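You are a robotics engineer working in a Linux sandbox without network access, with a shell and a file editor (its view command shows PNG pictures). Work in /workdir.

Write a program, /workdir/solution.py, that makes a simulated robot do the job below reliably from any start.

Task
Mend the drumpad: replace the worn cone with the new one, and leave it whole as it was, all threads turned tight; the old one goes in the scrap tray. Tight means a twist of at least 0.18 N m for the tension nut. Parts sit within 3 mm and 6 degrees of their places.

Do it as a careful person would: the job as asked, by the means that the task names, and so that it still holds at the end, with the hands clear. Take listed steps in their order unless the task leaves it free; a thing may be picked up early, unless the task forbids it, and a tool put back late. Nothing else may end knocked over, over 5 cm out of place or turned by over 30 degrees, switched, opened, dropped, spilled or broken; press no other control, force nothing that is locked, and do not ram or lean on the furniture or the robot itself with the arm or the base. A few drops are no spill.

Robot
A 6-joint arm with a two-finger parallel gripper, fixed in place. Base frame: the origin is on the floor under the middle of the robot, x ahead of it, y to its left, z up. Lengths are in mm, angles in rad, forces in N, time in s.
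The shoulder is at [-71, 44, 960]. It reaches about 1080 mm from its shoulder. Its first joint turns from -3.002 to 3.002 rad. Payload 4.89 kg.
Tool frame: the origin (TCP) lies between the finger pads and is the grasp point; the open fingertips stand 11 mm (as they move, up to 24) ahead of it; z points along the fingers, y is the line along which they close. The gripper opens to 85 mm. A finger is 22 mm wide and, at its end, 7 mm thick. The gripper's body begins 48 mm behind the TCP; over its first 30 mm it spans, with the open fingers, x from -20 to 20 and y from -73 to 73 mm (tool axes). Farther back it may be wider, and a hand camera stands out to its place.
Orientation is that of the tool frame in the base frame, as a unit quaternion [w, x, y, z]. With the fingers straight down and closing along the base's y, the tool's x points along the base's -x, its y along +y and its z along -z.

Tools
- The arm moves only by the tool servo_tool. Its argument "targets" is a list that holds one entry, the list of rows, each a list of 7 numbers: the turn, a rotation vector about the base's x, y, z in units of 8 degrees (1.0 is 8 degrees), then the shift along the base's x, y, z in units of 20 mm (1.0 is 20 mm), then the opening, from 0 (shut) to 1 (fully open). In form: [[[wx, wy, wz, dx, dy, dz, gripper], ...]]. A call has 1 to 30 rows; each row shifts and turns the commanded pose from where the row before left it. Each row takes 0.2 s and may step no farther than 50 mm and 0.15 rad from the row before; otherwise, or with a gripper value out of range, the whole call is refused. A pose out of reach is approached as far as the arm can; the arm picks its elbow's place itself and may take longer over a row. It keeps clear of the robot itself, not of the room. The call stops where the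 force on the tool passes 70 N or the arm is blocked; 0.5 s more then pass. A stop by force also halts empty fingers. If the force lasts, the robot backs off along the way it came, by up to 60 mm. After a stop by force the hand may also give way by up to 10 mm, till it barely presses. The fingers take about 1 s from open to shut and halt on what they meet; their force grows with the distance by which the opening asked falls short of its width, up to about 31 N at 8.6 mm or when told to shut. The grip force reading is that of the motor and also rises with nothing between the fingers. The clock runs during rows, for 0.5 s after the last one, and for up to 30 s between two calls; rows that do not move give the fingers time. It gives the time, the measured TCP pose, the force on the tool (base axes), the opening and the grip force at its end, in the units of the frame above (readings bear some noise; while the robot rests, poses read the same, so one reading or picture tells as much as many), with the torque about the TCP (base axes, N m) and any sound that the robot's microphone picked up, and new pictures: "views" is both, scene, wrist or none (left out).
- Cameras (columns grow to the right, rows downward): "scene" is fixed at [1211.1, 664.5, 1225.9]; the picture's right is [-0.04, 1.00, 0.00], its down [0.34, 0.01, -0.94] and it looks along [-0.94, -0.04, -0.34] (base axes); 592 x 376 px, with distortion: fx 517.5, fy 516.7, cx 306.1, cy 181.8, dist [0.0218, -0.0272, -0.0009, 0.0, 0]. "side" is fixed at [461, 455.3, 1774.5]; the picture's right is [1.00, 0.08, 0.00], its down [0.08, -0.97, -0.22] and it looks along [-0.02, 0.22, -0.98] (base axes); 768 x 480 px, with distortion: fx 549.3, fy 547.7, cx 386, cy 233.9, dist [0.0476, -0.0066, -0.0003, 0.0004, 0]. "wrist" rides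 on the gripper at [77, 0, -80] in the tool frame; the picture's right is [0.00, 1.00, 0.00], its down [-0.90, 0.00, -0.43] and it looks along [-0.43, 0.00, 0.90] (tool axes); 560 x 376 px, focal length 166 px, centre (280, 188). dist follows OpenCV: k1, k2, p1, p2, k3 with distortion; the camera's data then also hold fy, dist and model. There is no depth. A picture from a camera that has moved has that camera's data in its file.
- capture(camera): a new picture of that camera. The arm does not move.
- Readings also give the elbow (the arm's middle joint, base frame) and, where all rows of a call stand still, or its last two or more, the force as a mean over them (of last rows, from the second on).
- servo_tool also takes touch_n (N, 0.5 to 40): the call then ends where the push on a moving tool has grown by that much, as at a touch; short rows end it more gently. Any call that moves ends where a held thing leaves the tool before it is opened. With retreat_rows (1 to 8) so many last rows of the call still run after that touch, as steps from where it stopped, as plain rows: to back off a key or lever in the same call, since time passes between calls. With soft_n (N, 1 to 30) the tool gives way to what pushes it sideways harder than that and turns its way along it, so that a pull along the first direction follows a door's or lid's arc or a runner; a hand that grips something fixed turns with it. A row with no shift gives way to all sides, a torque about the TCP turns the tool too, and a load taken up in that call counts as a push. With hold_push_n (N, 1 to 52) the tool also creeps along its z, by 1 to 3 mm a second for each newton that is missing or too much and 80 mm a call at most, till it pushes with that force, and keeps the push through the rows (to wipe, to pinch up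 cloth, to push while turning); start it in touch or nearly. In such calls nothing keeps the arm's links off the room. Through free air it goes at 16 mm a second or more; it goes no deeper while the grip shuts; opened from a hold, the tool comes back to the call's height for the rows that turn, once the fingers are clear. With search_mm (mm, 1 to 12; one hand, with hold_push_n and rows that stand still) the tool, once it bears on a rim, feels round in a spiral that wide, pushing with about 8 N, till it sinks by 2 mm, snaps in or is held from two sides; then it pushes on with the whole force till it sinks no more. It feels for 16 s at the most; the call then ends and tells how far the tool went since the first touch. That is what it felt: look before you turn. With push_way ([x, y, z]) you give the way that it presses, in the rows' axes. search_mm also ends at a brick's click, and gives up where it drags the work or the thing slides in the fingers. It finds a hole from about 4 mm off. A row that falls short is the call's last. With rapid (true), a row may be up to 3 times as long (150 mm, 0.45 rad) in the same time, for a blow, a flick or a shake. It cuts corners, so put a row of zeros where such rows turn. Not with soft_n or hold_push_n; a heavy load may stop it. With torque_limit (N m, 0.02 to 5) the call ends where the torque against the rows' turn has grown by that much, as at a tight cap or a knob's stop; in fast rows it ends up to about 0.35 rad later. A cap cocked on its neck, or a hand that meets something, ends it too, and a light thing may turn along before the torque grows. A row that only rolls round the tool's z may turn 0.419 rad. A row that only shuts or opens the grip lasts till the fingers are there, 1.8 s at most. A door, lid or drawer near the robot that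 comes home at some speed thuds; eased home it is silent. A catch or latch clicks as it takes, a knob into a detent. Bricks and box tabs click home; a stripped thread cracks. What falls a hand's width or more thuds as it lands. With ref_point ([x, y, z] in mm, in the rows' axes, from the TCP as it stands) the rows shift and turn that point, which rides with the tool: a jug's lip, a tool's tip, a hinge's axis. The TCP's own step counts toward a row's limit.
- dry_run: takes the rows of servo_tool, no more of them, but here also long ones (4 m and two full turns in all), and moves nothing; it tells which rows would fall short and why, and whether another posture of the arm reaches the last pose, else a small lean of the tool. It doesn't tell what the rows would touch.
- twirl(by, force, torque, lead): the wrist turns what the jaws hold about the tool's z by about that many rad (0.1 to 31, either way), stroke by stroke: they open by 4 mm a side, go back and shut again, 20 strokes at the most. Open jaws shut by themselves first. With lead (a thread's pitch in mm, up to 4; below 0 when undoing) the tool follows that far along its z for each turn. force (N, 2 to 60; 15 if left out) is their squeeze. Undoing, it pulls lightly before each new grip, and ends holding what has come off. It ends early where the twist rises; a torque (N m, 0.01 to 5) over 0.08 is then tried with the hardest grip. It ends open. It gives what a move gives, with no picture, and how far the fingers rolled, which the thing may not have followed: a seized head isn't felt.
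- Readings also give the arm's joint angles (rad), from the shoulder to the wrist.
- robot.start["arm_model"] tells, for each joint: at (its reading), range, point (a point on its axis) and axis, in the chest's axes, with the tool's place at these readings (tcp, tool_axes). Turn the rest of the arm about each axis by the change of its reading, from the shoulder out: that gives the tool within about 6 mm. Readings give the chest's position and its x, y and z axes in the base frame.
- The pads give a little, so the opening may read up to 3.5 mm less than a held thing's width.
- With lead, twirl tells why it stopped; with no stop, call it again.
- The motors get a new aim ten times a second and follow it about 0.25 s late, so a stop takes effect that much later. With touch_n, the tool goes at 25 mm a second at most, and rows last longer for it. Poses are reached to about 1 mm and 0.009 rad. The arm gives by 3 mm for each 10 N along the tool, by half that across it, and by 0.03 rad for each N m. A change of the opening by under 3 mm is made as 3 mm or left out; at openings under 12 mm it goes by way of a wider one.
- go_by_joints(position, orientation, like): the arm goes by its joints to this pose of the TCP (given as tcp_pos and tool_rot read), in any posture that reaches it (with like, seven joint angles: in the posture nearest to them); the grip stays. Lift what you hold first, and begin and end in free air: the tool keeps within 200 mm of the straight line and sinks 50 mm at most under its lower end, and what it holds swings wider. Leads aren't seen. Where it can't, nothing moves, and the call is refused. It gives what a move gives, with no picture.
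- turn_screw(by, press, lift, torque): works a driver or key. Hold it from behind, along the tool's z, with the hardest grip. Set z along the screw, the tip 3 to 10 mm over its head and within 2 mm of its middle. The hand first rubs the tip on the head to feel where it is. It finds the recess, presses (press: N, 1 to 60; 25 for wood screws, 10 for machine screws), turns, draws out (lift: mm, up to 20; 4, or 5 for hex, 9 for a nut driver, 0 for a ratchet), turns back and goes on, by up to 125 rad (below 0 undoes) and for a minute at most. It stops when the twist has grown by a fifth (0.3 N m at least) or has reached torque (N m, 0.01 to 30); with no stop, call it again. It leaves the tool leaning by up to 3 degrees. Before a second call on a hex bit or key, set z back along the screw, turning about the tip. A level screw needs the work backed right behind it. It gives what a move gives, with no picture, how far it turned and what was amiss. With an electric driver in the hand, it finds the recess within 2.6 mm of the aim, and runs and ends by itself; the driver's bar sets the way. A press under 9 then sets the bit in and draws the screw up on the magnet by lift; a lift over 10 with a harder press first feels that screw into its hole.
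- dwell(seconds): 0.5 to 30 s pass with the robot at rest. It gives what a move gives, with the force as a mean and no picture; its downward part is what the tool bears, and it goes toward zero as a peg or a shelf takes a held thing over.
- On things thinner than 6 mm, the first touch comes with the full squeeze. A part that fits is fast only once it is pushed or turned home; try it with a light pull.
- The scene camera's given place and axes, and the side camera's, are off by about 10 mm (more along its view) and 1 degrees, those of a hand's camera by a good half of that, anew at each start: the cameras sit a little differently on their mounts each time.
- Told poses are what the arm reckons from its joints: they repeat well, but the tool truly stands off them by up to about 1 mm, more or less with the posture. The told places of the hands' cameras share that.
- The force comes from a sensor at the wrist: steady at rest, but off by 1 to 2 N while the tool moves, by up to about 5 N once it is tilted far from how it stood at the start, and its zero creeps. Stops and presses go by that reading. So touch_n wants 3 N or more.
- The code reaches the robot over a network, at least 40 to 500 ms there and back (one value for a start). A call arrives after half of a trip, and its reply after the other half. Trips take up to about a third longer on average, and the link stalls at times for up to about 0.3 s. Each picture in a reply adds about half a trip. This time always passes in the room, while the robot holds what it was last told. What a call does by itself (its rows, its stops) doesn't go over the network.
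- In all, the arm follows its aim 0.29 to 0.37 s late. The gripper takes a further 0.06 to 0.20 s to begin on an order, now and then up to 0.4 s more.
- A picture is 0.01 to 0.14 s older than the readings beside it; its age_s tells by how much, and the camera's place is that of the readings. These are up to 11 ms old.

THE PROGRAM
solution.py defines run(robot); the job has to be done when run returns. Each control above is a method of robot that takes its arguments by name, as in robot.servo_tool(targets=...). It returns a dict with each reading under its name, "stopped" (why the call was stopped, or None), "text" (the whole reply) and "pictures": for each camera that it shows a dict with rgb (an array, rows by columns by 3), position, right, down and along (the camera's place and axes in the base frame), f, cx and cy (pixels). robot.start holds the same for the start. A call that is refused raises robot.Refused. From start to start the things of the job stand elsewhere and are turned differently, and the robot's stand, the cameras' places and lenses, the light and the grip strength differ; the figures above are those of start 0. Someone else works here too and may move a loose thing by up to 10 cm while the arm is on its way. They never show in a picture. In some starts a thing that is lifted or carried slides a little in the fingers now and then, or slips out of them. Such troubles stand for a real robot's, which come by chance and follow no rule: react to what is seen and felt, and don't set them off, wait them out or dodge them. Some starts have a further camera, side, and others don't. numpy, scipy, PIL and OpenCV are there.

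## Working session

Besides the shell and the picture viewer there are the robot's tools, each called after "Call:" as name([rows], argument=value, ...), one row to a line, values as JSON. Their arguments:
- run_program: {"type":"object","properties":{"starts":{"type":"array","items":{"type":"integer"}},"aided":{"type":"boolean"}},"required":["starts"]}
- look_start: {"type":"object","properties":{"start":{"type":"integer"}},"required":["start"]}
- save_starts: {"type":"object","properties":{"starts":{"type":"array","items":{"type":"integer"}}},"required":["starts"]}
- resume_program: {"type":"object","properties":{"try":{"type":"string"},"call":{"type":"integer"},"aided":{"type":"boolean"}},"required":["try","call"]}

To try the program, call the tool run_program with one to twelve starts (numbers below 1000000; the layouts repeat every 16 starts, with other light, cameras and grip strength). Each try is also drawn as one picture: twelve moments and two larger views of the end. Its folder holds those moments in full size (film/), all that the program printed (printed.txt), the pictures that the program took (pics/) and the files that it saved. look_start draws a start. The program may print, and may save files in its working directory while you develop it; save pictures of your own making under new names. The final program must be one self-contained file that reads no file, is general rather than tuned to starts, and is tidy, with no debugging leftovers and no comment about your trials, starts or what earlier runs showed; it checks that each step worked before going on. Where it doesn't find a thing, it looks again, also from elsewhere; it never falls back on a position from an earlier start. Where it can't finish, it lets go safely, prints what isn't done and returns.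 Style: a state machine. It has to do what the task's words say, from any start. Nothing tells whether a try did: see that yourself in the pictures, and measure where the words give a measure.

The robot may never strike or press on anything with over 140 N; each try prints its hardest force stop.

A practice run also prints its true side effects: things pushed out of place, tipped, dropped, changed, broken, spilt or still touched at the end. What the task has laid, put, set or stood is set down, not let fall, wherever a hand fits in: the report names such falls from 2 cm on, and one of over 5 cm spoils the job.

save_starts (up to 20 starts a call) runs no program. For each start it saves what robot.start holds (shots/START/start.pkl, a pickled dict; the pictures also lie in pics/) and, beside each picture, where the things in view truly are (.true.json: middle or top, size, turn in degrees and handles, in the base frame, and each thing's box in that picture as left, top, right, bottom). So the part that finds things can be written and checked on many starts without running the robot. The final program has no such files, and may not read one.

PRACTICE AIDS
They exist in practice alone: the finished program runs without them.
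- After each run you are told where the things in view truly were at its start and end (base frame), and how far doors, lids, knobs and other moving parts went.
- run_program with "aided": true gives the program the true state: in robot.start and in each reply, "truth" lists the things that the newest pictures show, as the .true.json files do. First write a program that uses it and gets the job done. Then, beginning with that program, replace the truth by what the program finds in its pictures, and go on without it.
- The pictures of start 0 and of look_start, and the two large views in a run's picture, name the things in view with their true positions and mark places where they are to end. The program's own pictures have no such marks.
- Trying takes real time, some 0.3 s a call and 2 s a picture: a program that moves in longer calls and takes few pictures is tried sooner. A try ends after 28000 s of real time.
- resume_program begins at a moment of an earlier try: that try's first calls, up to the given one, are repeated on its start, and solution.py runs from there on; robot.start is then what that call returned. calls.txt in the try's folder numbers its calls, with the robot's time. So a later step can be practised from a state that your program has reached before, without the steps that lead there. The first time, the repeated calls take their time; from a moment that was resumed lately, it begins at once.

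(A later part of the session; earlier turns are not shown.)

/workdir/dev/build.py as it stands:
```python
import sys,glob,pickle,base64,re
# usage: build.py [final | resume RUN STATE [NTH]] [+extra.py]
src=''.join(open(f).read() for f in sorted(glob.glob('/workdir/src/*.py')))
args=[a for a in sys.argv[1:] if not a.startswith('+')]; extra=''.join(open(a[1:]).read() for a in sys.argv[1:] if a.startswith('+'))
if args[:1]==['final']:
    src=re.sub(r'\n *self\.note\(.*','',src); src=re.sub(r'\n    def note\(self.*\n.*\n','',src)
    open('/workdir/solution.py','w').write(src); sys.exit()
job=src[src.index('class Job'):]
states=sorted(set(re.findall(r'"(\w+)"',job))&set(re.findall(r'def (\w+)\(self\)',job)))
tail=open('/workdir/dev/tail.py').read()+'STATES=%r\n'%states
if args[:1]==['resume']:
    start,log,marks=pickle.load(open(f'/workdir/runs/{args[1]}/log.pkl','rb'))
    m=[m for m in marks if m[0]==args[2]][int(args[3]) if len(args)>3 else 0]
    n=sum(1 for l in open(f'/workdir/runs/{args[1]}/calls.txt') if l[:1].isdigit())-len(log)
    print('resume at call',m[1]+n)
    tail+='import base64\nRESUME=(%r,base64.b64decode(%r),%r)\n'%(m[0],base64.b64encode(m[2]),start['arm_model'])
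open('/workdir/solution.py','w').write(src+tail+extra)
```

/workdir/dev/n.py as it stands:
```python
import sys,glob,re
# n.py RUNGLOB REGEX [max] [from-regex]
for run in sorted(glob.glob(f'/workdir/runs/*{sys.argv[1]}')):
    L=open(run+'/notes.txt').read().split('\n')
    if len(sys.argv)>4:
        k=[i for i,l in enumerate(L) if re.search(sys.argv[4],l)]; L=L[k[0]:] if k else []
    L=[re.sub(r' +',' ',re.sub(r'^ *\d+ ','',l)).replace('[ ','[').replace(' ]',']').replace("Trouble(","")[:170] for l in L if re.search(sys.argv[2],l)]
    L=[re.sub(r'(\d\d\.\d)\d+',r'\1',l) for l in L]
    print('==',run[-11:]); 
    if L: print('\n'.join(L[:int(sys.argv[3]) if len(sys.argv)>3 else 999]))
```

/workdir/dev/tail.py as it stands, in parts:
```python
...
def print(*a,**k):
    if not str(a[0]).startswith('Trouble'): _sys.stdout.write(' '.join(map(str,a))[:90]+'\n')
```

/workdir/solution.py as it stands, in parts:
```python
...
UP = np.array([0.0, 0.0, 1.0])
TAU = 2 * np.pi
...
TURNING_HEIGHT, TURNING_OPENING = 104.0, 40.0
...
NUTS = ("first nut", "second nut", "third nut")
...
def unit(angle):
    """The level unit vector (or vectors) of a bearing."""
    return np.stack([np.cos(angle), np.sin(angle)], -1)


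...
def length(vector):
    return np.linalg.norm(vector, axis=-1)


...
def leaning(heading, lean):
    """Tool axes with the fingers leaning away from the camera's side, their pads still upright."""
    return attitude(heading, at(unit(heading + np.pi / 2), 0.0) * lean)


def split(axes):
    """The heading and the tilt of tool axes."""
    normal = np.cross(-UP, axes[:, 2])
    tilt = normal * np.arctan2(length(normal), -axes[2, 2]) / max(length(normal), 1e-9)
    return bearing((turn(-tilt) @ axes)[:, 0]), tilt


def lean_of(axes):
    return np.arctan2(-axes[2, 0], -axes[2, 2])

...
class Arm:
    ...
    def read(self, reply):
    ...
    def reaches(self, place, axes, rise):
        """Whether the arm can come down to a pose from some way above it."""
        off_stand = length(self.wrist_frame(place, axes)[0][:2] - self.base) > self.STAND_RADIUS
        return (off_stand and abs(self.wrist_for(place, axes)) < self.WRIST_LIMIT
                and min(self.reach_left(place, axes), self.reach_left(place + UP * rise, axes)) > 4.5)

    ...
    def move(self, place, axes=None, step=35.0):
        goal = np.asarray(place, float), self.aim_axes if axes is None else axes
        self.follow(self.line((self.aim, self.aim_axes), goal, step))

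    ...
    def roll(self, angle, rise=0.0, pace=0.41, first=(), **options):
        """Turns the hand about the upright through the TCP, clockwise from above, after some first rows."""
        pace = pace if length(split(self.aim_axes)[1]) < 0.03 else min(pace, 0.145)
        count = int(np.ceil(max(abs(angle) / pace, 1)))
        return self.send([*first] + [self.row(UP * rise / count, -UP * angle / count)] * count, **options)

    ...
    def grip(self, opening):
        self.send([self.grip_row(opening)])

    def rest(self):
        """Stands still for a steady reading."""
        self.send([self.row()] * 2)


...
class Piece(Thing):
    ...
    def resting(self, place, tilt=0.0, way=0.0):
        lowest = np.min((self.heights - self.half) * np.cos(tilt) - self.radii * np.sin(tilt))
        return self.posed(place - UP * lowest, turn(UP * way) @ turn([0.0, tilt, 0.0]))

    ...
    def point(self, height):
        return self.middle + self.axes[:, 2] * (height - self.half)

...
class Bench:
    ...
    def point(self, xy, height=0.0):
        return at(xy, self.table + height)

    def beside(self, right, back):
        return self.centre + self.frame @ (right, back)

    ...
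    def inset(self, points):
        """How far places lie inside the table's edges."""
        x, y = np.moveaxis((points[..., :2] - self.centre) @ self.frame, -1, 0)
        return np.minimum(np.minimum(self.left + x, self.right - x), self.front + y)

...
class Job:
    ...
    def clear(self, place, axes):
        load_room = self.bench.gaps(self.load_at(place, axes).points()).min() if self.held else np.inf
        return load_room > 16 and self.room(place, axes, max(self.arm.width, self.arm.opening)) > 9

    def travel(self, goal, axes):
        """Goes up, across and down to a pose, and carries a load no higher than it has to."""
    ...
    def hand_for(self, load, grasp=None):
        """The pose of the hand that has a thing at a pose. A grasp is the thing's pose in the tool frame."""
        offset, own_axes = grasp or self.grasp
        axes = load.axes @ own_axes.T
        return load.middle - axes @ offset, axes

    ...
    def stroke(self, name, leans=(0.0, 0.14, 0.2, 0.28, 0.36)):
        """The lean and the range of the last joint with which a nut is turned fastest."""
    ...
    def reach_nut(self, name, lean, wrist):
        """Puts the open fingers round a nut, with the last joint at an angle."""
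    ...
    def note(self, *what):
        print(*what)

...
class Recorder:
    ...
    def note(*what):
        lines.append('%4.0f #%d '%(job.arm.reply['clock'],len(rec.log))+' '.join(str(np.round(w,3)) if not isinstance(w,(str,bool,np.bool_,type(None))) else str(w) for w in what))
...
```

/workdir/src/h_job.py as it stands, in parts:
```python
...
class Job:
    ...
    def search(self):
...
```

```bash
cd /workdir && cat > dev/x_drop.py <<'EOF'

def HOOK(job):
    rng=np.random.default_rng(int(abs(job.arm.place.sum())*100)+7)
    arm=job.arm
    job.errands=[(n,"put_aside") for n in NUTS]+[("second nut","t_drop"),("second nut","t_put")]*2+[("bench","take_stock"),("stack","park_part")]
    job.errands+=[("third nut","t_drop"),("third nut","t_put")]*3+[("new cone","t_drop"),("new cone","t_put")]*2
    def truth(name):
        for n,k,o in job.robot.log[::-1]:
            if n=='capture': return [(t['centre'],t['tilt'],t['yaw']) for t in o['truth'] if t['name']==name and (t['centre'][2]<836 or name!='tension nut')]
    f0=job.found
    def found(t):
        u=truth(t.name if 'nut' not in t.name else 'tension nut') or [None]
        if u[0] is not None: u=sorted(u,key=lambda x:length(np.array(x[0])-t.middle))
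        job.note('   TRUTH',str(u[0]),(t.middle[:2]-job.bench.centre)@job.bench.frame); return f0(t)
    job.found=found
    def t_put():
        job.errands[0]=(job.errands[0][0],"put_aside"); return "put_aside"
    def t_drop():
        b=job.bench
        while True:
            xy=b.centre+rng.uniform(95,175)*unit(rng.uniform(0,TAU)) if job.held.name!='new cone' else b.beside(rng.uniform(-200,170),rng.uniform(-130,70))
            load=job.held.resting(b.point(xy),0.0,rng.uniform(0,TAU)); p,ax=job.hand_for(load)
            up=rng.uniform(35,60)+(50 if length(xy-b.centre)<135 else 0); p=p+UP*up
            if b.inset(xy)>70 and arm.reaches(p,ax,60) and job.clear(p,ax): break
        job.travel(p,ax); t=rng.uniform(0.1,0.6); h=split(ax)[0]; ax2=leaning(h,lean_of(ax)-t)
        if job.clear(p,ax2) and arm.reaches(p,ax2,30): arm.move(p,ax2)
        job.note('DROP',(xy-b.centre)@b.frame,up); arm.grip(50.); del job.errands[0]
        return "recover"
    job.t_drop,job.t_put=t_drop,t_put
    c0=job.choose
    def choose():
        if not job.errands and not job.missing: return "withdraw"
        return c0()
    job.choose=choose
EOF
cat > dev/x_torque.py <<'EOF'

def HOOK(job):
    arm=job.arm; w0=job.withdraw
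    def withdraw():
        for name in NUTS[::-1]:
            lean,low,high=job.stroke(name); job.reach_nut(name,lean,high-0.1); arm.rest(); idle=arm.twist; arm.grip(0.0); out=[]
            for k in range(12):
                arm.roll(-0.04,pace=0.04); out.append(arm.twist-idle)
            job.note('BREAKAWAY',name,np.array(out)); arm.grip(TURNING_OPENING); arm.move(arm.aim+UP*22)
        return w0()
    job.withdraw=withdraw
EOF
python dev/build.py +dev/x_drop.py && python -c "import ast;ast.parse(open('solution.py').read())" && echo ok
```

```text
ok
```

Call:
run_program(starts=[156,157,158,159,160,161,162,163], aided=true)

```text
start 156: the program ran to its end; ended at 1651 s after 793 calls; force stops 0; side effects: none; picture: runs/023_start156/film.png
truly, at the start (base frame, mm): new cone middle [175.0, 701.0, 758.0], turned 121.0 degrees; mesh head middle [365.0, 788.0, 800.0], turned 45.0 degrees; drum hoop middle [357.0, 796.0, 806.0], turned 45.0 degrees; tension nut middle [294.0, 858.0, 817.0], turned 45.0 degrees; tension nut middle [339.0, 691.0, 817.0], turned 45.0 degrees; tension nut middle [461.0, 814.0, 817.0], turned 45.0 degrees; scrap tray top [296.0, 611.0, 744.0], turned -36.0 degrees; scrap tray middle [296.0, 611.0, 755.0], turned -36.0 degrees
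truly, at the end (base frame, mm): new cone middle [175.0, 701.0, 758.0], turned 121.0 degrees; mesh head middle [585.0, 827.0, 748.0], turned 45.0 degrees; drum hoop middle [578.0, 836.0, 754.0], turned 45.0 degrees; tension nut middle [218.0, 815.0, 757.0], turned 141.0 degrees; tension nut middle [235.0, 739.0, 757.0], turned -40.0 degrees; tension nut middle [232.0, 797.0, 757.0], turned 86.0 degrees; worn cone middle [365.0, 788.0, 779.0], turned 45.0 degrees; scrap tray top [290.0, 602.0, 744.0], turned -44.0 degrees; scrap tray middle [290.0, 602.0, 755.0], turned -44.0 degrees; leaflet middle [180.0, 986.0, 873.0], turned 42.0 degrees
The third nut is nowhere to be seen.
The third nut is nowhere to be seen.
The third nut is nowhere to be seen.
Not done: third nut: t put; new cone: t drop; new cone: t put; new cone: t drop; new cone:

start 157: the program ran to its end; ended at 1553 s after 662 calls; force stops 0; side effects: none; picture: runs/023_start157/film.png
truly, at the start (base frame, mm): new cone middle [428.0, 538.0, 758.0], turned 43.0 degrees; mesh head middle [400.0, 682.0, 800.0], turned 45.0 degrees; drum hoop middle [392.0, 690.0, 806.0], turned 45.0 degrees; tension nut middle [330.0, 752.0, 817.0], turned 45.0 degrees; tension nut middle [374.0, 585.0, 817.0], turned 45.0 degrees; tension nut middle [497.0, 708.0, 817.0], turned 45.0 degrees; scrap tray top [267.0, 567.0, 744.0], turned 63.0 degrees; leaflet middle [185.0, 784.0, 873.0], turned 45.0 degrees; scrap tray middle [267.0, 567.0, 755.0], turned 63.0 degrees
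truly, at the end (base frame, mm): new cone middle [428.0, 538.0, 758.0], turned 43.0 degrees; mesh head middle [400.0, 682.0, 800.0], turned 45.0 degrees; drum hoop middle [392.0, 690.0, 806.0], turned 45.0 degrees; tension nut middle [271.0, 672.0, 757.0], turned 149.0 degrees; tension nut middle [419.0, 792.0, 751.0], turned 49.0 degrees; tension nut middle [551.0, 671.0, 757.0], turned 148.0 degrees; scrap tray top [267.0, 567.0, 744.0], turned 63.0 degrees; leaflet middle [185.0, 784.0, 873.0], turned 45.0 degrees; scrap tray middle [267.0, 567.0, 755.0], turned 63.0 degrees
Not done: second nut: put aside; second nut: t put; second nut: t drop; second nut: t put;

start 158: the program ran to its end; ended at 1397 s after 523 calls; force stops 0; side effects: none; picture: runs/023_start158/film.png
truly, at the start (base frame, mm): new cone middle [319.0, -908.0, 758.0], turned 7.0 degrees; mesh head middle [349.0, -765.0, 800.0], turned -90.0 degrees; drum hoop middle [360.0, -765.0, 806.0], turned -90.0 degrees; tension nut middle [449.0, -765.0, 817.0], turned -90.0 degrees; tension nut middle [299.0, -678.0, 817.0], turned -90.0 degrees; tension nut middle [299.0, -852.0, 817.0], turned -90.0 degrees; scrap tray top [323.0, -595.0, 744.0], turned -104.0 degrees; scrap tray middle [323.0, -595.0, 755.0], turned -104.0 degrees
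truly, at the end (base frame, mm): new cone middle [319.0, -908.0, 758.0], turned 7.0 degrees; mesh head middle [349.0, -766.0, 800.0], turned -91.0 degrees; drum hoop middle [361.0, -765.0, 806.0], turned -90.0 degrees; tension nut middle [428.0, -646.0, 757.0], turned 25.0 degrees; tension nut middle [253.0, -716.0, 751.0], turned -177.0 degrees; tension nut middle [188.0, -814.0, 757.0], turned 11.0 degrees; scrap tray top [323.0, -595.0, 744.0], turned -104.0 degrees; scrap tray middle [323.0, -595.0, 755.0], turned -104.0 degrees; leaflet middle [590.0, -710.0, 873.0], turned -86.0 degrees
Not done: second nut: put aside; second nut: t put; second nut: t drop; second nut: t put;

start 159: the program ran to its end; ended at 1105 s after 482 calls; force stops 0; side effects: none; picture: runs/023_start159/film.png
truly, at the start (base frame, mm): new cone middle [700.0, 441.0, 758.0], turned -36.0 degrees; mesh head middle [765.0, 349.0, 800.0], turned 0.0 degrees; drum hoop middle [765.0, 360.0, 806.0], turned 0.0 degrees; tension nut middle [765.0, 449.0, 817.0], turned 0.0 degrees; tension nut middle [679.0, 299.0, 817.0], turned 0.0 degrees; tension nut middle [852.0, 299.0, 817.0], turned 0.0 degrees; scrap tray top [630.0, 249.0, 744.0], turned -66.0 degrees; scrap tray middle [630.0, 249.0, 755.0], turned -66.0 degrees
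truly, at the end (base frame, mm): new cone middle [700.0, 441.0, 758.0], turned -36.0 degrees; mesh head middle [765.0, 349.0, 800.0], turned 0.0 degrees; drum hoop middle [765.0, 360.0, 806.0], turned 0.0 degrees; tension nut middle [847.0, 469.0, 757.0], turned 3.0 degrees; tension nut middle [1028.0, 211.0, 751.0], turned 121.0 degrees; tension nut middle [856.0, 229.0, 757.0], turned 90.0 degrees; scrap tray top [630.0, 249.0, 744.0], turned -66.0 degrees; scrap tray middle [630.0, 249.0, 755.0], turned -66.0 degrees; leaflet middle [687.0, 619.0, 873.0], turned 2.0 degrees
Not done: second nut: put aside; second nut: t put; second nut: t drop; second nut: t put;

start 160: the program ran to its end; ended at 1287 s after 620 calls; force stops 0; side effects: pad nut3 on the floor; picture: runs/023_start160/film.png
truly, at the start (base frame, mm): new cone middle [273.0, 581.0, 758.0], turned 146.0 degrees; mesh head middle [436.0, 717.0, 800.0], turned 45.0 degrees; drum hoop middle [428.0, 725.0, 806.0], turned 45.0 degrees; tension nut middle [365.0, 788.0, 817.0], turned 45.0 degrees; tension nut middle [410.0, 620.0, 817.0], turned 45.0 degrees; tension nut middle [532.0, 743.0, 817.0], turned 45.0 degrees; scrap tray top [411.0, 542.0, 744.0], turned 21.0 degrees; scrap tray middle [411.0, 542.0, 755.0], turned 21.0 degrees
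truly, at the end (base frame, mm): new cone middle [273.0, 581.0, 758.0], turned 146.0 degrees; mesh head middle [645.0, 786.0, 748.0], turned 44.0 degrees; drum hoop middle [638.0, 795.0, 754.0], turned 44.0 degrees; tension nut middle [295.0, 716.0, 757.0], turned 149.0 degrees; tension nut middle [475.0, 846.0, 757.0], turned -78.0 degrees; tension nut middle [731.0, 495.0, 11.0], turned -98.0 degrees; worn cone middle [436.0, 717.0, 779.0], turned 45.0 degrees; scrap tray top [414.0, 545.0, 744.0], turned 22.0 degrees; scrap tray middle [414.0, 545.0, 755.0], turned 22.0 degrees; leaflet middle [252.0, 911.0, 873.0], turned 49.0 degrees
The third nut is nowhere to be seen.
The third nut is nowhere to be seen.
The third nut is nowhere to be seen.
Not done: third nut: t put; third nut: t drop; third nut: t put; third nut: t drop; third

start 161: the program ran to its end; ended at 1708 s after 812 calls; force stops 0; side effects: none; picture: runs/023_start161/film.png
truly, at the start (base frame, mm): new cone middle [805.0, 384.0, 758.0], turned 97.0 degrees; mesh head middle [865.0, 299.0, 800.0], turned 0.0 degrees; drum hoop middle [865.0, 310.0, 806.0], turned 0.0 degrees; tension nut middle [865.0, 399.0, 817.0], turned 0.0 degrees; tension nut middle [778.0, 249.0, 817.0], turned 0.0 degrees; tension nut middle [952.0, 249.0, 817.0], turned 0.0 degrees; scrap tray top [707.0, 295.0, 744.0], turned -95.0 degrees; scrap tray middle [707.0, 295.0, 755.0], turned -95.0 degrees
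truly, at the end (base frame, mm): new cone middle [833.0, 385.0, 754.0], turned -74.0 degrees; mesh head middle [1025.0, 149.0, 748.0], turned 0.0 degrees; drum hoop middle [1026.0, 160.0, 754.0], turned 0.0 degrees; tension nut middle [735.0, 399.0, 757.0], turned 126.0 degrees; tension nut middle [759.0, 176.0, 751.0], turned -39.0 degrees; tension nut middle [655.0, 189.0, 757.0], turned 94.0 degrees; worn cone middle [865.0, 299.0, 779.0], turned 0.0 degrees; scrap tray top [707.0, 302.0, 744.0], turned -92.0 degrees; scrap tray middle [707.0, 302.0, 755.0], turned -92.0 degrees; leaflet middle [905.0, 562.0, 873.0], turned 2.0 degrees
Not done: new cone: put aside; new cone: t put; new cone: t drop; new cone: t put

start 162: the program ran to its end; ended at 1628 s after 745 calls; force stops 0; side effects: none; picture: runs/023_start162/film.png
truly, at the start (base frame, mm): new cone middle [531.0, 594.0, 758.0], turned -108.0 degrees; mesh head middle [400.0, 682.0, 800.0], turned 45.0 degrees; drum hoop middle [392.0, 690.0, 806.0], turned 45.0 degrees; tension nut middle [330.0, 752.0, 817.0], turned 45.0 degrees; tension nut middle [374.0, 585.0, 817.0], turned 45.0 degrees; tension nut middle [497.0, 708.0, 817.0], turned 45.0 degrees; scrap tray top [298.0, 585.0, 744.0], turned -55.0 degrees
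truly, at the end (base frame, mm): new cone middle [380.0, 481.0, 758.0], turned -5.0 degrees; mesh head middle [521.0, 831.0, 748.0], turned 105.0 degrees; drum hoop middle [510.0, 829.0, 754.0], turned 105.0 degrees; tension nut middle [261.0, 682.0, 757.0], turned 150.0 degrees; tension nut middle [611.0, 712.0, 757.0], turned 127.0 degrees; tension nut middle [430.0, 532.0, 757.0], turned 130.0 degrees; worn cone middle [400.0, 682.0, 779.0], turned 45.0 degrees; scrap tray top [301.0, 579.0, 744.0], turned -60.0 degrees; scrap tray middle [301.0, 579.0, 755.0], turned -60.0 degrees; leaflet middle [193.0, 835.0, 873.0], turned 45.0 degrees
The drumpad is mended.

start 163: the program ran to its end; ended at 1491 s after 703 calls; force stops 0; side effects: none; picture: runs/023_start163/film.png
truly, at the start (base frame, mm): new cone middle [182.0, 789.0, 758.0], turned 122.0 degrees; mesh head middle [365.0, 788.0, 800.0], turned 45.0 degrees; drum hoop middle [357.0, 796.0, 806.0], turned 45.0 degrees; tension nut middle [294.0, 858.0, 817.0], turned 45.0 degrees; tension nut middle [339.0, 691.0, 817.0], turned 45.0 degrees; tension nut middle [461.0, 814.0, 817.0], turned 45.0 degrees; scrap tray top [276.0, 625.0, 744.0], turned 171.0 degrees
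truly, at the end (base frame, mm): new cone middle [447.0, 800.0, 815.0], turned -8.0 degrees; mesh head middle [584.0, 827.0, 748.0], turned 45.0 degrees; drum hoop middle [577.0, 836.0, 754.0], turned 45.0 degrees; tension nut middle [245.0, 838.0, 757.0], turned 110.0 degrees; tension nut middle [158.0, 708.0, 751.0], turned 9.0 degrees; tension nut middle [235.0, 738.0, 757.0], turned -123.0 degrees; worn cone middle [365.0, 788.0, 779.0], turned 45.0 degrees; scrap tray top [272.0, 622.0, 744.0], turned 174.0 degrees; scrap tray middle [272.0, 622.0, 755.0], turned 174.0 degrees; leaflet middle [137.0, 952.0, 873.0], turned 48.0 degrees
The new cone is nowhere to be seen.
The new cone is nowhere to be seen.
The new cone is nowhere to be seen.
Not done: new cone: t put
```

```bash
cd /workdir && python dev/n.py '023_start15[6-9]' 'DROP|!!|TRUTH|grip |close|aside .* nut.*\[' 46 DROP | cut -c1-150
```

```text
== 23_start156
#129 DROP [-9.575 -103.3] 107.9
#143 close [391.7 622.5 751.2] 1.33 0.947 0.362
#143 TRUTH ([392.0, 622.0, 751.0], 76, -174.0) [-98.0 -136.4]
#143 grip second nut -20.0 -0.0 1.33 46.0
#151 aside second nut [-134.3 35.4] 1.33 -0.001
#152 !! put_aside 'a move ended early: stopped in row 27: the held thing left the tool; the commanded pose is now the measured one')
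#165 close [259.9 692.0 751.2] 1.33 0.162 0.376
#165 TRUTH ([261.0, 692.0, 751.0], 76, 102.0) [-141.9 5.927]
#165 grip second nut -27.9 -0.3 1.33 52.0
#175 aside second nut [-226.2 14.2] 1.33 -0.3
#185 grip second nut 13.6 -0.84 1.33 46.0
#190 aside second nut [-240.4 14.3] 0.0 0.491
#197 grip second nut 13.9 -0.0 0.0 46.0
#203 aside second nut [-240.4 14.3] 0.0 0.002
#213 grip second nut 13.9 -0.0 0.0 46.0
#222 DROP [-48.7 112.8] 105.4
#236 close [222.2 839.0 751.2] 1.33 -3.795 0.37
#236 TRUTH ([223.0, 839.0, 751.0], 76, 50.0) [-64.6 136.5]
#236 grip second nut -9.19 -0.0 1.33 46.0
#244 aside second nut [-127.2 56.6] 1.33 0.001
#251 grip second nut 11.0 -0.84 1.33 46.0
#256 aside second nut [-127.2 56.6] 0.0 0.493
#266 grip second nut 13.9 -0.0 0.0 46.0
#273 aside second nut [-127.2 56.6] 0.0 -0.001
#295 close [289.9 603.3 740.2] 0.0 0.805 0.985
#295 TRUTH None [-183.5 -78.0]
#316 grip third nut 13.9 -0.0 0.0 46.0
#327 DROP [-89.7 86.6] 108.6
#341 close [356.2 633.0 751.2] 1.33 -2.356 0.121
#347 close [261.7 705.5 751.2] 1.33 1.571 0.263
#347 TRUTH ([262.0, 705.0, 751.0], 76, -173.0) [-131.1 14.2]
#347 grip third nut -18.5 -0.0 1.33 46.0
#351 aside third nut [-77.8 -134.2] 1.33 -0.0
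#358 grip third nut 13.9 -0.84 1.33 46.0
#365 aside third nut [-77.8 -134.2] 0.0 0.487
#372 grip third nut 13.8 -0.0 0.0 46.0
#381 aside third nut [-77.8 -134.2] 0.0 -0.002
#391 grip third nut 13.9 -0.0 0.0 46.0
#398 DROP [35.5 -123.7] 93.7
#412 close [489.7 696.8 751.2] 1.33 -2.84 0.329
#412 TRUTH ([490.0, 696.0, 751.0], 76, -68.0) [23.7 -153.2]
#412 grip third nut -4.746 -0.3 1.33 46.0
#417 aside third nut [-77.8 -134.2] 1.33 -0.3
#425 grip third nut 13.9 -0.84 1.33 46.0
#431 aside third nut [-77.8 -134.2] 0.0 0.489
#438 grip third nut 13.8 -0.0 0.0 46.0
== 23_start157
#131 DROP [57.6 95.7] 87.3
#145 close [419.8 792.6 750.8] 1.33 -1.471 0.28
#145 TRUTH ([419.0, 792.0, 751.0], 76, 49.0) [92.7 64.1]
#145 !! take_piece 'the hand has no room at the second nut')
#158 close [152.8 587.8 750.8] 1.33 -3.927 0.16
#164 close [419.8 792.6 750.8] 1.33 -1.471 0.277
#164 TRUTH ([419.0, 792.0, 751.0], 76, 49.0) [92.7 64.1]
#178 close [153.8 588.6 750.8] 1.33 -3.927 0.159
#184 close [420.1 792.8 750.8] 1.33 -1.441 0.27
#184 TRUTH ([419.0, 792.0, 751.0], 76, 49.0) [93.1 64.1]
#184 !! take_piece 'the hand has no room at the second nut')
#197 close [420.1 792.6 750.8] 1.33 -1.471 0.274
#197 TRUTH ([419.0, 792.0, 751.0], 76, 49.0) [92.9 64.0]
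#201 !! take_piece 'the hand has no room at the second nut')
#214 close [418.6 792.3 750.8] 1.33 -1.411 0.25
#214 TRUTH ([419.0, 792.0, 751.0], 76, 49.0) [91.7 64.8]
#228 close [158.6 593.6 750.8] 1.33 -3.927 0.152
#234 close [420.1 792.6 750.8] 1.33 -1.441 0.276
#234 TRUTH ([419.0, 792.0, 751.0], 76, 49.0) [92.9 64.0]
#234 !! take_piece 'the hand has no room at the second nut')
#247 close [154.8 589.6 750.8] 1.33 -3.927 0.142
#253 close [420.3 792.6 750.8] 1.33 -1.441 0.256
#253 TRUTH ([419.0, 792.0, 751.0], 76, 49.0) [93.1 63.8]
#267 close [420.3 792.6 750.8] 1.33 -1.441 0.273
#267 TRUTH ([419.0, 792.0, 751.0], 76, 49.0) [93.1 63.8]
#267 !! take_piece 'the hand has no room at the second nut')
#280 close [154.1 589.1 750.8] 1.33 -3.927 0.158
#286 close [420.1 792.3 750.8] 1.33 -1.501 0.269
#286 TRUTH ([419.0, 792.0, 751.0], 76, 49.0) [92.7 63.8]
#300 close [154.6 589.6 750.8] 1.33 -3.927 0.16
#306 close [420.1 795.1 752.6] 1.571 -1.441 0.263
#306 TRUTH ([419.0, 792.0, 751.0], 76, 49.0) [94.7 65.7]
#306 !! take_piece 'the hand has no room at the second nut')
#319 close [159.3 594.6 750.8] 1.33 -3.927 0.148
#325 close [420.3 795.1 752.6] 1.571 -1.441 0.257
#325 TRUTH ([419.0, 792.0, 751.0], 76, 49.0) [94.9 65.5]
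#339 close [420.3 792.6 750.8] 1.33 -1.471 0.285
#339 TRUTH ([419.0, 792.0, 751.0], 76, 49.0) [93.1 63.8]
#339 !! take_piece 'the hand has no room at the second nut')
#352 close [163.1 598.1 750.8] 1.33 -3.927 0.152
#358 close [420.1 792.6 750.8] 1.33 -1.471 0.265
#358 TRUTH ([419.0, 792.0, 751.0], 76, 49.0) [92.9 64.0]
#372 close [420.1 792.3 750.8] 1.33 -1.441 0.266
#372 TRUTH ([419.0, 792.0, 751.0], 76, 49.0) [92.7 63.8]
#372 !! take_piece 'the hand has no room at the second nut')
#385 close [158.1 593.3 750.8] 1.33 -3.927 0.159
== 23_start158
#132 DROP [-19.3 -101.4] 96.0
#146 close [295.8 -572.0 757.7] 1.571 1.109 0.111
#152 close [261.8 -596.3 751.9] 1.33 -3.273 0.133
#183 close [252.8 -716.5 751.9] 1.33 -4.451 0.332
#183 TRUTH ([253.0, -716.0, 751.0], 77, -177.0) [-48.7 -95.3]
#183 grip second nut -30.2 -0.3 1.33 46.0
#189 !! take_piece 'the fingers met something on their way down')
#202 close [252.6 -716.0 751.9] 1.33 -4.451 0.34
#202 TRUTH ([253.0, -716.0, 751.0], 77, -177.0) [-49.2 -95.6]
#206 grip second nut -44.6 0.3 1.33 36.0
#212 !! take_piece 'the fingers met something on their way down')
#225 close [252.6 -716.0 751.9] 1.33 -4.451 0.333
#225 TRUTH ([253.0, -716.0, 751.0], 77, -177.0) [-49.2 -95.6]
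#229 grip second nut -69.7 0.3 1.33 36.0
#231 !! take_piece 'the fingers met something on their way down')
#244 close [252.3 -716.3 751.9] 1.33 -4.451 0.347
#244 TRUTH ([253.0, -716.0, 751.0], 77, -177.0) [-49.0 -95.8]
#248 grip second nut -96.2 0.3 1.33 36.0
#253 !! take_piece 'the fingers met something on their way down')
#266 close [252.6 -716.3 751.9] 1.33 -4.451 0.336
#266 TRUTH ([253.0, -716.0, 751.0], 77, -177.0) [-49.0 -95.6]
#270 grip second nut -120.9 0.3 1.33 36.0
#274 !! take_piece 'the fingers met something on their way down')
#287 close [252.6 -716.0 751.9] 1.33 -4.451 0.344
#287 TRUTH ([253.0, -716.0, 751.0], 77, -177.0) [-49.2 -95.6]
#291 grip second nut -144.7 0.3 1.33 36.0
#293 !! take_piece 'the fingers met something on their way down')
#306 close [252.3 -716.0 751.9] 1.33 -4.451 0.348
#306 TRUTH ([253.0, -716.0, 751.0], 77, -177.0) [-49.2 -95.8]
#310 grip second nut -170.0 0.3 1.33 36.0
#312 !! take_piece 'the fingers met something on their way down')
#325 close [252.6 -716.0 751.9] 1.33 -4.451 0.338
#325 TRUTH ([253.0, -716.0, 751.0], 77, -177.0) [-49.2 -95.6]
#329 grip second nut -194.7 0.3 1.33 36.0
#335 !! take_piece 'the fingers met something on their way down')
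#348 close [252.6 -716.5 751.9] 1.33 -4.451 0.343
#348 TRUTH ([253.0, -716.0, 751.0], 77, -177.0) [-48.7 -95.6]
#352 grip second nut -55.5 -0.3 1.33 46.0
#357 !! take_piece 'the fingers met something on their way down')
#370 close [252.6 -716.0 751.9] 1.33 -4.451 0.33
#370 TRUTH ([253.0, -716.0, 751.0], 77, -177.0) [-49.2 -95.6]
#374 grip second nut -219.6 0.3 1.33 36.0
#380 !! take_piece 'the fingers met something on their way down')
#393 close [252.3 -716.3 751.9] 1.33 -4.451 0.342
#393 TRUTH ([253.0, -716.0, 751.0], 77, -177.0) [-49.0 -95.8]
#397 grip second nut -246.2 0.3 1.33 36.0
== 23_start159
#125 DROP [97.2 -55.5] 104.3
#139 close [1028.0 210.8 750.6] 1.33 1.239 0.24
#139 TRUTH ([1028.0, 211.0, 751.0], 76, 121.0) [262.8 -136.6]
#139 !! take_piece 'the hand has no room at the second nut')
#152 close [1028.0 210.8 750.6] 1.33 1.209 0.224
#152 TRUTH ([1028.0, 211.0, 751.0], 76, 121.0) [262.8 -136.6]
#156 !! take_piece 'the hand has no room at the second nut')
#169 close [1028.0 210.8 750.6] 1.33 1.239 0.217
#169 TRUTH ([1028.0, 211.0, 751.0], 76, 121.0) [262.8 -136.6]
#183 close [1027.8 211.0 750.6] 1.33 1.239 0.235
#183 TRUTH ([1028.0, 211.0, 751.0], 76, 121.0) [262.5 -136.4]
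#183 !! take_piece 'the hand has no room at the second nut')
#196 close [1027.8 210.8 750.6] 1.33 1.239 0.226
#196 TRUTH ([1028.0, 211.0, 751.0], 76, 121.0) [262.5 -136.6]
#200 !! take_piece 'the hand has no room at the second nut')
#213 close [656.5 165.3 750.6] 1.33 -4.672 0.107
#219 close [1028.0 211.0 750.6] 1.33 1.239 0.234
#219 TRUTH ([1028.0, 211.0, 751.0], 76, 121.0) [262.8 -136.4]
#223 !! take_piece 'the hand has no room at the second nut')
#236 close [1028.0 210.8 750.6] 1.33 1.239 0.243
#236 TRUTH ([1028.0, 211.0, 751.0], 76, 121.0) [262.8 -136.6]
#250 close [1027.8 211.0 750.6] 1.33 1.239 0.229
#250 TRUTH ([1028.0, 211.0, 751.0], 76, 121.0) [262.5 -136.4]
#250 !! take_piece 'the hand has no room at the second nut')
#263 close [1027.5 210.8 750.6] 1.33 1.269 0.223
#263 TRUTH ([1028.0, 211.0, 751.0], 76, 121.0) [262.3 -136.6]
#277 close [1028.0 210.8 750.6] 1.33 1.239 0.242
#277 TRUTH ([1028.0, 211.0, 751.0], 76, 121.0) [262.8 -136.6]
#277 !! take_piece 'the hand has no room at the second nut')
#290 close [1028.0 210.8 750.6] 1.33 1.269 0.234
#290 TRUTH ([1028.0, 211.0, 751.0], 76, 121.0) [262.8 -136.6]
#294 !! take_piece 'the hand has no room at the second nut')
#307 close [1028.3 210.8 750.6] 1.33 1.239 0.234
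#307 TRUTH ([1028.0, 211.0, 751.0], 76, 121.0) [263.0 -136.6]
#311 !! take_piece 'the hand has no room at the second nut')
#324 close [1028.0 210.8 750.6] 1.33 1.239 0.237
#324 TRUTH ([1028.0, 211.0, 751.0], 76, 121.0) [262.8 -136.6]
#328 !! take_piece 'the hand has no room at the second nut')
#341 close [1027.8 211.0 750.6] 1.33 1.209 0.221
#341 TRUTH ([1028.0, 211.0, 751.0], 76, 121.0) [262.5 -136.4]
#345 !! take_piece 'the hand has no room at the second nut')
#358 close [1028.0 211.0 750.6] 1.33 1.269 0.248
#358 TRUTH ([1028.0, 211.0, 751.0], 76, 121.0) [262.8 -136.4]
#372 close [1028.0 210.8 750.6] 1.33 1.239 0.239
#372 TRUTH ([1028.0, 211.0, 751.0], 76, 121.0) [262.8 -136.6]
#372 !! take_piece 'the hand has no room at the second nut')
```

```bash
cd /workdir && python dev/n.py '023_start156' 'DROP|!!|TRUTH|grip |close|aside .* nut.*\[' 200 DROP | cut -c1-150 | sed -n 47,75p; python dev/n.py '023_start16[0-3]' 'DROP|!!|TRUTH|grip .* (1\.[0-9]+|2\.15|3\.14[0-9]*) ' 30 DROP | cut -c1-130
```

```text
#438 grip third nut 13.8 -0.0 0.0 46.0
#449 aside third nut [-77.8 -134.2] 0.0 -0.0
#456 grip third nut 13.9 -0.0 0.0 46.0
#467 DROP [-92.0 56.5] 89.0
#481 close [357.4 632.8 751.2] 1.33 -2.326 0.124
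#487 close [273.9 764.1 751.2] 1.33 0.262 0.14
#518 close [398.7 687.5 753.] 1.571 0.885 0.102
#524 close [356.9 633.3 751.2] 1.33 -2.386 0.116
#530 close [234.4 796.5 757.7] 0.0 0.0 0.104
#540 close [575.5 871.6 758.8] 1.33 -4.642 0.094
#546 close [325.2 740.3 754.2] 1.33 -0.785 0.115
#556 close [342.2 573.0 753.] 1.571 -0.454 0.124
#562 close [447.9 760.0 753.] 1.571 -0.332 0.129
#572 close [547.4 750.0 753.] 1.571 -2.426 0.121
#578 close [254.4 630.5 757.] 1.571 -0.745 0.123
#588 close [357.4 631.8 751.2] 1.33 -2.326 0.119
#594 close [394.2 705.8 753.] 1.571 -1.249 0.113
#625 close [398.2 698.0 753.] 1.571 -1.177 0.126
#631 close [357.4 631.5 751.2] 1.33 -2.326 0.113
#637 close [534.4 752.3 751.2] 1.33 -0.492 0.092
#647 close [553.5 869.3 760.6] 1.571 -4.159 0.092
#653 close [250.7 588.3 755.2] 1.33 -2.356 0.107
#663 close [333.2 561.0 753.] 1.571 -0.925 0.127
#669 close [463.7 758.0 751.2] 1.33 -2.286 0.152
#679 close [489.4 760.0 753.] 1.571 -3.433 0.086
#685 close [255.7 632.3 757.] 1.571 -0.745 0.11
#695 close [542.7 751.0 753.] 1.571 -2.194 0.106
#701 close [572.8 867.6 760.6] 1.571 -4.481 0.087
#730 close [399.7 686.3 753.] 1.571 0.855 0.119
== 23_start160
#144 DROP [-132.1 -64.4] 52.7
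#165 TRUTH ([422.0, 543.0, 757.0], 90, -117.0) [-133.7 -113.8]
#165 grip second nut -21.0 -0.84 1.571 46.0
#172 !! take_piece 'the fingers met something on their way down')
#185 TRUTH ([423.0, 547.0, 755.0], 76, -112.0) [-130.2 -111.6]
#189 grip second nut -28.3 -0.0 1.33 36.0
#204 grip second nut 10.9 -0.62 1.33 46.0
#240 DROP [102.9 -71.8] 96.5
#254 TRUTH ([559.0, 740.0, 757.0], 0, 12.0) [102.8 -70.4]
#294 DROP [58.1 -121.6] 96.1
== 23_start161
#155 DROP [-93.5 82.4] 97.7
#169 TRUTH ([764.0, 385.0, 751.0], 77, -26.0) [-101.2 85.2]
#169 grip second nut -24.2 -0.0 1.33 52.0
#183 grip second nut 9.754 -0.62 1.33 46.0
#219 DROP [11.7 -109.4] 109.9
#233 TRUTH ([873.0, 181.0, 757.0], 0, 5.0) [8.368 -117.9]
#261 TRUTH ([819.0, 384.0, 758.0], 0, 82.0) [-46.7 85.3]
#289 DROP [-29.9 -92.1] 98.6
#303 TRUTH ([820.0, 141.0, 751.0], 76, 74.0) [-44.8 -157.8]
#303 grip third nut -0.628 -0.0 1.33 46.0
#322 grip third nut 10.6 -0.62 1.33 46.0
#358 DROP [-90.2 62.5] 106.8
#372 TRUTH ([770.0, 381.0, 751.0], 76, 6.0) [-94.9 81.7]
#372 grip third nut -29.3 -0.0 1.33 52.0
#387 grip third nut 13.6 -0.84 1.33 46.0
#431 DROP [-105.3 -86.6] 47.9
#445 TRUTH ([735.0, 209.0, 751.0], 76, 66.0) [-130.0 -90.0]
#445 grip third nut -19.8 -0.95 1.33 46.0
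#453 !! take_piece 'the fingers met something on their way down')
#466 TRUTH ([735.0, 209.0, 751.0], 76, 66.0) [-130.0 -90.0]
#480 TRUTH None [-158.0 2.551]
#490 TRUTH ([759.0, 176.0, 751.0], 76, -39.0) [-105.6 -123.3]
#490 grip third nut -9.791 -0.3 1.33 46.0
#509 grip third nut 13.9 -0.84 1.33 46.0
#541 grip new cone 1.085 -0.35 0.0 50.0
#549 DROP [-93.8 50.5] 107.7
#563 TRUTH ([833.0, 385.0, 754.0], 126, -74.0) [-32.9 84.4]
#563 grip new cone -47.5 -0.3 2.15 56.0
#564 !! take_piece 'a move ended early: out of reach')
#577 TRUTH ([833.0, 385.0, 754.0], 126, -74.0) [-32.7 84.9]
== 23_start162
#133 DROP [119.9 1.975] 97.9
#147 TRUTH ([477.0, 839.0, 757.0], 180, 30.0) [165.1 56.9]
#147 grip second nut 4.111 0.7 3.142 46.0
#164 grip second nut 8.948 -0.62 1.571 46.0
#178 TRUTH ([410.0, 498.0, 753.0], 90, -77.0) [-122.4 -136.3]
#178 grip second nut 9.422 -0.62 1.571 46.0
#193 grip second nut 13.9 -0.84 1.571 46.0
#231 DROP [109.9 28.2] 103.4
#325 TRUTH ([461.0, 774.0, 751.0], 76, 46.0) [107.2 22.4]
#325 grip second nut -47.0 -0.0 1.33 52.0
#347 grip second nut 13.7 -0.84 1.33 46.0
#367 TRUTH ([611.0, 715.0, 751.0], 76, 39.0) [170.6 -125.3]
#367 grip second nut 13.3 -0.84 1.33 46.0
#429 DROP [-82.6 53.3] 92.5
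#443 TRUTH ([347.0, 800.0, 751.0], 76, 39.0) [45.4 120.7]
#443 grip third nut -21.6 -0.3 1.33 36.0
#458 grip third nut 13.4 -0.84 1.33 46.0
#499 DROP [-95.2 29.1] 87.2
#513 TRUTH ([308.0, 556.0, 755.0], 76, 148.0) [-154.5 -22.9]
#513 grip third nut -20.2 -0.84 1.33 46.0
#517 !! take_piece 'the fingers met something on their way down')
#530 TRUTH ([307.0, 556.0, 755.0], 76, 148.0) [-154.6 -22.8]
#544 TRUTH None [-142.4 -1.779]
#544 grip third nut -28.3 -0.3 1.33 52.0
#558 grip third nut 12.1 -0.84 1.33 46.0
#596 DROP [42.8 115.9] 87.8
#610 TRUTH ([346.0, 815.0, 751.0], 76, -155.0) [55.1 132.2]
#610 grip third nut -32.4 -0.0 1.33 46.0
#624 grip third nut 12.2 -0.72 1.33 46.0
#660 DROP [-163.4 -120.1] 40.2
== 23_start163
#128 DROP [96.1 -98.4] 36.8
#142 TRUTH ([503.0, 787.0, 757.0], 0, 39.0) [96.9 -97.5]
#165 DROP [-99.6 -18.8] 109.8
#186 TRUTH ([290.0, 714.0, 751.0], 76, 94.0) [-104.8 0.474]
#186 grip second nut -19.3 -0.3 1.33 36.0
#197 grip second nut 10.9 -0.62 1.33 46.0
#256 DROP [-135.2 56.7] 56.1
#276 TRUTH ([245.0, 776.0, 751.0], 76, 29.0) [-92.1 76.1]
#276 grip third nut -4.126 -0.3 1.33 46.0
#290 grip third nut 10.0 -0.62 1.33 46.0
#327 DROP [-98.6 -102.6] 55.4
#341 TRUTH ([364.0, 649.0, 751.0], 77, 7.0) [-98.8 -97.8]
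#341 grip third nut -20.9 -0.72 1.33 46.0
#345 !! take_piece 'the fingers met something on their way down')
#364 TRUTH ([364.0, 649.0, 751.0], 77, 7.0) [-96.5 -99.0]
#368 grip third nut -20.8 -0.3 1.33 36.0
#381 grip third nut 13.9 -0.84 1.33 46.0
#413 DROP [-158.1 38.0] 58.5
#427 TRUTH ([209.0, 695.0, 751.0], 77, -35.0) [-175.3 44.2]
#427 grip third nut -9.226 -0.84 1.33 36.0
#466 DROP [-78.6 -61.6] 99.8
#480 TRUTH ([477.0, 689.0, 758.0], 0, 169.0) [9.272 -149.5]
#504 DROP [67.1 -50.9] 107.0
```

```bash
cd /workdir && python dev/n.py '0[12][5-9_2]_start*' 'left the' 3 | grep -v '^==' | wc -l; python - <<'EOF'
import glob,re
for run in sorted(glob.glob('/workdir/runs/0*')):
    k=run.split('/')[-1]
    if not (15<=int(k[:3])<=23): continue
    try: L=open(run+'/notes.txt').read().split('\n')
    except: continue
    for i,l in enumerate(L):
        if re.search('left the (tool|fingers)',l):
            prev=[x for x in L[:i] if ' > ' in x][-1]
            nxt=[x for x in L[i:i+40] if ' close ' in x and float(x.split()[-1])>0.2][:1]
            print(k, prev.split('>')[1], re.search(r'row \d+|fingers',l).group(0) if re.search(r'row \d+|fingers',l) else '', re.sub(' +',' ',nxt[0].split('close')[1])[:50] if nxt else '')
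EOF
```

```text
18
015_start56  take_cone row 4 
015_start62  park_nut row 8 
016_start74  take_piece new cone row 2  [483.27 804.427 758.1 ] 0.0 0.0 0.669
017_start81  take_piece new cone row 2  [767.151 398.336 757.2 ] 0.0 0.0 0.516
017_start85  take_piece new cone row 1  [ 93.851 609.713 758.5 ] 0.0 0.0 0.592
017_start89  take_piece new cone row 1  [223.243 645.444 758.3 ] 0.0 0.0 0.636
018_start102  start_nut first nut row 5 
018_start102  put_aside first nut row 24  [ 91.682 649.372 751.568] 1.33 0.454 0.405
018_start106  start_nut third nut row 4 
018_start97  search third nut row 13  [1198.875 76.948 754.098] 2.15 1.309 0.22
019_start111  put_aside first nut row 5  [741.374 499.628 757.4 ] 3.142 0.0 0.397
019_start111  put_aside first nut row 6  [568.874 442.128 750.968] 1.33 0.192 0.348
019_start112  park_part stack fingers 
020_start122  park_part stack fingers  [554.076 853.618 748.573] 0.014 -3.928 1.625
020_start122  fit_part stack fingers  [331.527 823.263 800.143] 0.004 -3.927 1.93
020_start123  park_part stack fingers  [320.733 768.475 797.574] 0.765 -2.724 0.29
020_start123  take_part head fingers  [304.544 724.494 806.034] 0.027 -2.881 2.285
020_start123  take_part stack fingers  [293.85 717.747 800.861] 0.006 -3.92 1.899
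021_start132  put_aside third nut row 5 
021_start135  park_part stack fingers  [364.986 788.578 800.175] 0.002 -3.93 1.763
021_start135  fit_part head fingers  [364.139 788.965 800.004] 0.001 -3.932 2.601
021_start136  take_part hoop fingers  [694.189 755.606 744.317] 0.005 -3.906 1.653
021_start137  take_part head fingers  [618.083 783.978 747.861] 0.009 -3.872 2.438
021_start143  take_part head fingers  [917.888 381.799 777.328] 0.362 -4.471 2.046
022_start147  take_piece worn cone row 2  [365.87 788.089 778.8 ] 0.0 0.0 0.314
022_start148  start_nut first nut row 6  [191.42 783.892 752.068] 1.33 1.471 0.375
022_start149  start_nut third nut row 5  [442.232 705.586 757.4 ] 0.0 0.0 0.326
022_start150  put_aside third nut row 27  [440.337 631.434 751.568] 1.33 0.362 0.312
022_start153  start_nut third nut row 7  [325.32 633.214 757.9 ] 0.0 0.0 0.473
023_start156  put_aside second nut row 27  [259.956 692.085 751.268] 1.33 0.162 0.376
```

```bash
cd /workdir && cat dev/plan.py; cat dev/calls.py; cat dev/sub.py
```

```text
exec(open('/workdir/dev/load.py').read())
import sys
FOOT={0:170,1:163,2:156,3:184,4:175,5:168,6:149,7:135,8:161,9:168,10:138,11:157,12:165,13:129,14:150,15:177}
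class R: pass
def make(i):
    s=pickle.load(open(f'/workdir/shots/{i}/start.pkl','rb')); T=start_truth(i)+start_truth(i+16)+start_truth(i+32); c,yaw=true_drum(T)
    for f in glob.glob(f'/workdir/runs/*_start{i}/views.pkl'):
        for v in pickle.load(open(f,'rb')): T+=v[4]
    r=R(); r.start=s; j=Job(r); b=j.bench=Bench.__new__(Bench); j.note=lambda *a:None
    b.centre,b.table,b.back,b.foot,b.slant,b.left,b.front,b.right=c,740.,yaw+np.pi/2,FOOT[i],0.,295,200,378
    b.build()
    for t in (b.seat,b.in_cup(Cone('worn cone','ochre')),*(b.on_stud(n,0.) for n in NUTS)): b.put(t)
    t=[t for t in T if t['name']=='scrap tray'][0]; b.put(Tray('tray',b.point(np.array((t.get('centre') or t['top'])[:2])),np.radians(t['yaw'])))
    b.put(Cone('new cone','blue').resting(b.point(np.array([t for t in T if t['name']=='new cone'][0]['centre'][:2]))))
    return j
def put_hand(j,p,ax):
    a=j.arm; a.place=a.aim=np.array(p); a.axes=a.aim_axes=ax; a.wrist=a.wrist_for(p,ax)
def fake(j):
    j.tops=[]
    def follow(poses):
        j.tops.append(max(p[2] for p,a in poses)-740)
        for p,ax in poses:
            if j.arm.reach_left(p,ax)<1 or abs(j.arm.wrist_for(p,ax))>3: print('   !! bad pose',j.arm.reach_left(p,ax),j.arm.wrist_for(p,ax)); break
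        put_hand(j,*poses[-1])
    j.arm.follow=follow; j.arm.holds=lambda:True
def take(j,name,lean=None):
    m,p,ax,_,pc=max(j.grips(j.bench.things[name],lean),key=lambda g:g[0]); j.arm.opening=j.arm.width=pc.OPENING
    j.travel(p+UP*30,ax); put_hand(j,p,ax); j.hold(pc); put_hand(j,p+UP*14,ax); j.arm.width=26; j.arm.opening=0
    return f'[{m:.0f} {lean_of(ax):.2f}]'
def drop(j,load,rest=None,above=28):
    j.carry(load,above); p,ax=j.hand_for(load); put_hand(j,p+UP*45,ax); j.held=None; j.bench.put(rest or load); return f'^{j.tops[-1]:.0f}'
def draw(j,label_,hands=()):
    b=j.bench
    im=np.full((330,470,3),255,np.uint8); px=lambda p:tuple(np.round(((np.asarray(p)[:2]-b.centre)@b.frame*(1,-1)+(310,200))*0.72).astype(int))
    cv2.rectangle(im,(11,int((200-b.foot)*.72)),(500,288),(0,0,0))
    for n,P in b.posts.items():
        for q in P: cv2.circle(im,px(q),int(q[2]*.72),{'tr':(255,0,0),'ne':(0,0,255)}.get(n[:2],(90,90,90)),1)
    for (p,ax),o in hands:
        for q in p+hand_points(o)@ax.T:
            if q[2]<p[2]+100: cv2.circle(im,px(q),1,(0,160,0),-1)
    return label(im,label_)
def to_parked(j):
    b=j.bench; L=lambda p:np.round((p[:2]-b.centre)@b.frame); out=''
    for n in NUTS:
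        st=j.stroke(n); p,ax=j.turning_pose(n,st[0],st[1]); put_hand(j,p,ax); j.hold(b.on_stud(n,6.)); put_hand(j,p+UP*16,ax); j.arm.width=26; j.arm.opening=0
        load,rest=j.spot_aside(); out+=f' {np.array(st)} {L(load.middle)}'+drop(j,load); j.done()
    j.done()
    while j.make_room()=='choose':
        n=j.errands[0][0]; out+=' CLEAR '+n+take(j,n); load,rest=j.spot_aside(); out+=f'{L(load.middle)}'+drop(j,load); j.done()
    p,ax=j.hand_for(b.seat,j.pinch_for(b.seat)); put_hand(j,p,ax); j.hold(b.seat); put_hand(j,p+UP*42,ax); j.arm.width=10
    out+=" room%.0f"%j.pinch_room(b.seat,j.grasp)+" ang%.0f"%np.degrees(wrap(bearing(p-b.seat.middle)-b.back)); h=j.place_aside(j.held); out+=f'\n    head {L(h.middle)} {np.degrees(wrap(h.way-b.back)):.0f}'+drop(j,h); j.done()
    return out
if __name__=='__main__':
  ims=[]
  for i in range(16):
    t0=time.time(); j=make(i); b=j.bench; fake(j); out=f'{i}:'
    try:
        out+=to_parked(j); h=b.things['stack']
        ims.append(draw(j,i,[(j.hand_for(h),30)]))
        out+=' worn'+take(j,'worn cone')+drop(j,j.upright_at(b.things['tray'].middle+UP*4),above=60)
        out+=' new'+take(j,'new cone')+drop(j,j.upright_at(b.point(b.centre,21),('cup',)),above=40)
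        p,ax=j.hand_for(h,j.pinch_for(h)); out+=' re%.0f'%np.degrees(wrap(bearing(p-h.middle)-h.way)); j.travel(p+UP*24,ax); put_hand(j,p,ax); j.hold(h); put_hand(j,p+UP*42,ax); j.arm.width=10; j.arm.opening=0; out+=f''+drop(j,j.seat_for(j.held),above=42)
        for n in NUTS[::-1]:
            out+=' '+take(j,n,j.stroke(n)[0]); lean=round(lean_of(j.hand_for(j.held)[1]),2); lean,lo,hi=j.stroke(n,(lean,)); ld=b.on_stud(n,6.); ld=ld.posed(ld.middle,j.turning_pose(n,lean,lo)[1]@j.grasp[1]); out+=drop(j,ld,b.on_stud(n,0.),24); j.turns[n]=0
    except Trouble as e: out+=' TROUBLE '+str(e)
    print(out,'%.1fs'%(time.time()-t0))
  sheet(ims,4)
import pickle,sys,glob,numpy as np
run=glob.glob(f'/workdir/runs/*{sys.argv[1]}')[-1]
s,log,m=pickle.load(open(run+'/log.pkl','rb'))
a,b=int(sys.argv[2]),int(sys.argv[3])
for i in range(a,min(b,len(log))):
    n,k,o=log[i]
    if 'clock' not in o: print(i+1,n); continue
    r=np.array(k.get('targets',[[[0]*7]])[0]); 
    print(i+1,n[:5],len(r),'d',np.round(r[:,3:6].sum(0)*20,1).tolist(),'w',np.round(r[:,:3].sum(0)*np.radians(8),2).tolist(),'g%.0f'%(r[-1,6]*85),*[f'{a}={b}' for a,b in k.items() if a!='targets'],'|',o['clock'],o['tcp_pos'],'F',o['wrist_force'],'T',o['wrist_torque'][2],'w',o['width'],o['finger_force'],'q6 %.2f'%o['joint angles'][-1],(o['stopped'] or '')[:60],o.get('sound') or '')
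if len(sys.argv)>4: print(log[int(sys.argv[4])-1][2]['text'], log[int(sys.argv[4])-1][2].keys())
def sub(f,a,b,n=1):
    f='/workdir/src/'+[x for x in __import__('os').listdir('/workdir/src') if x.startswith(f)][0]
    s=open(f).read(); assert s.count(a)==n,(f,a,s.count(a)); open(f,'w').write(s.replace(a,b))

def cut(f,start,end,new):
    p='/workdir/src/'+[x for x in __import__('os').listdir('/workdir/src') if x.startswith(f)][0]; s=open(p).read(); i=s.index(start); j=s.index(end,i) if end else len(s); open(p,'w').write(s[:i]+new+s[j:])
```

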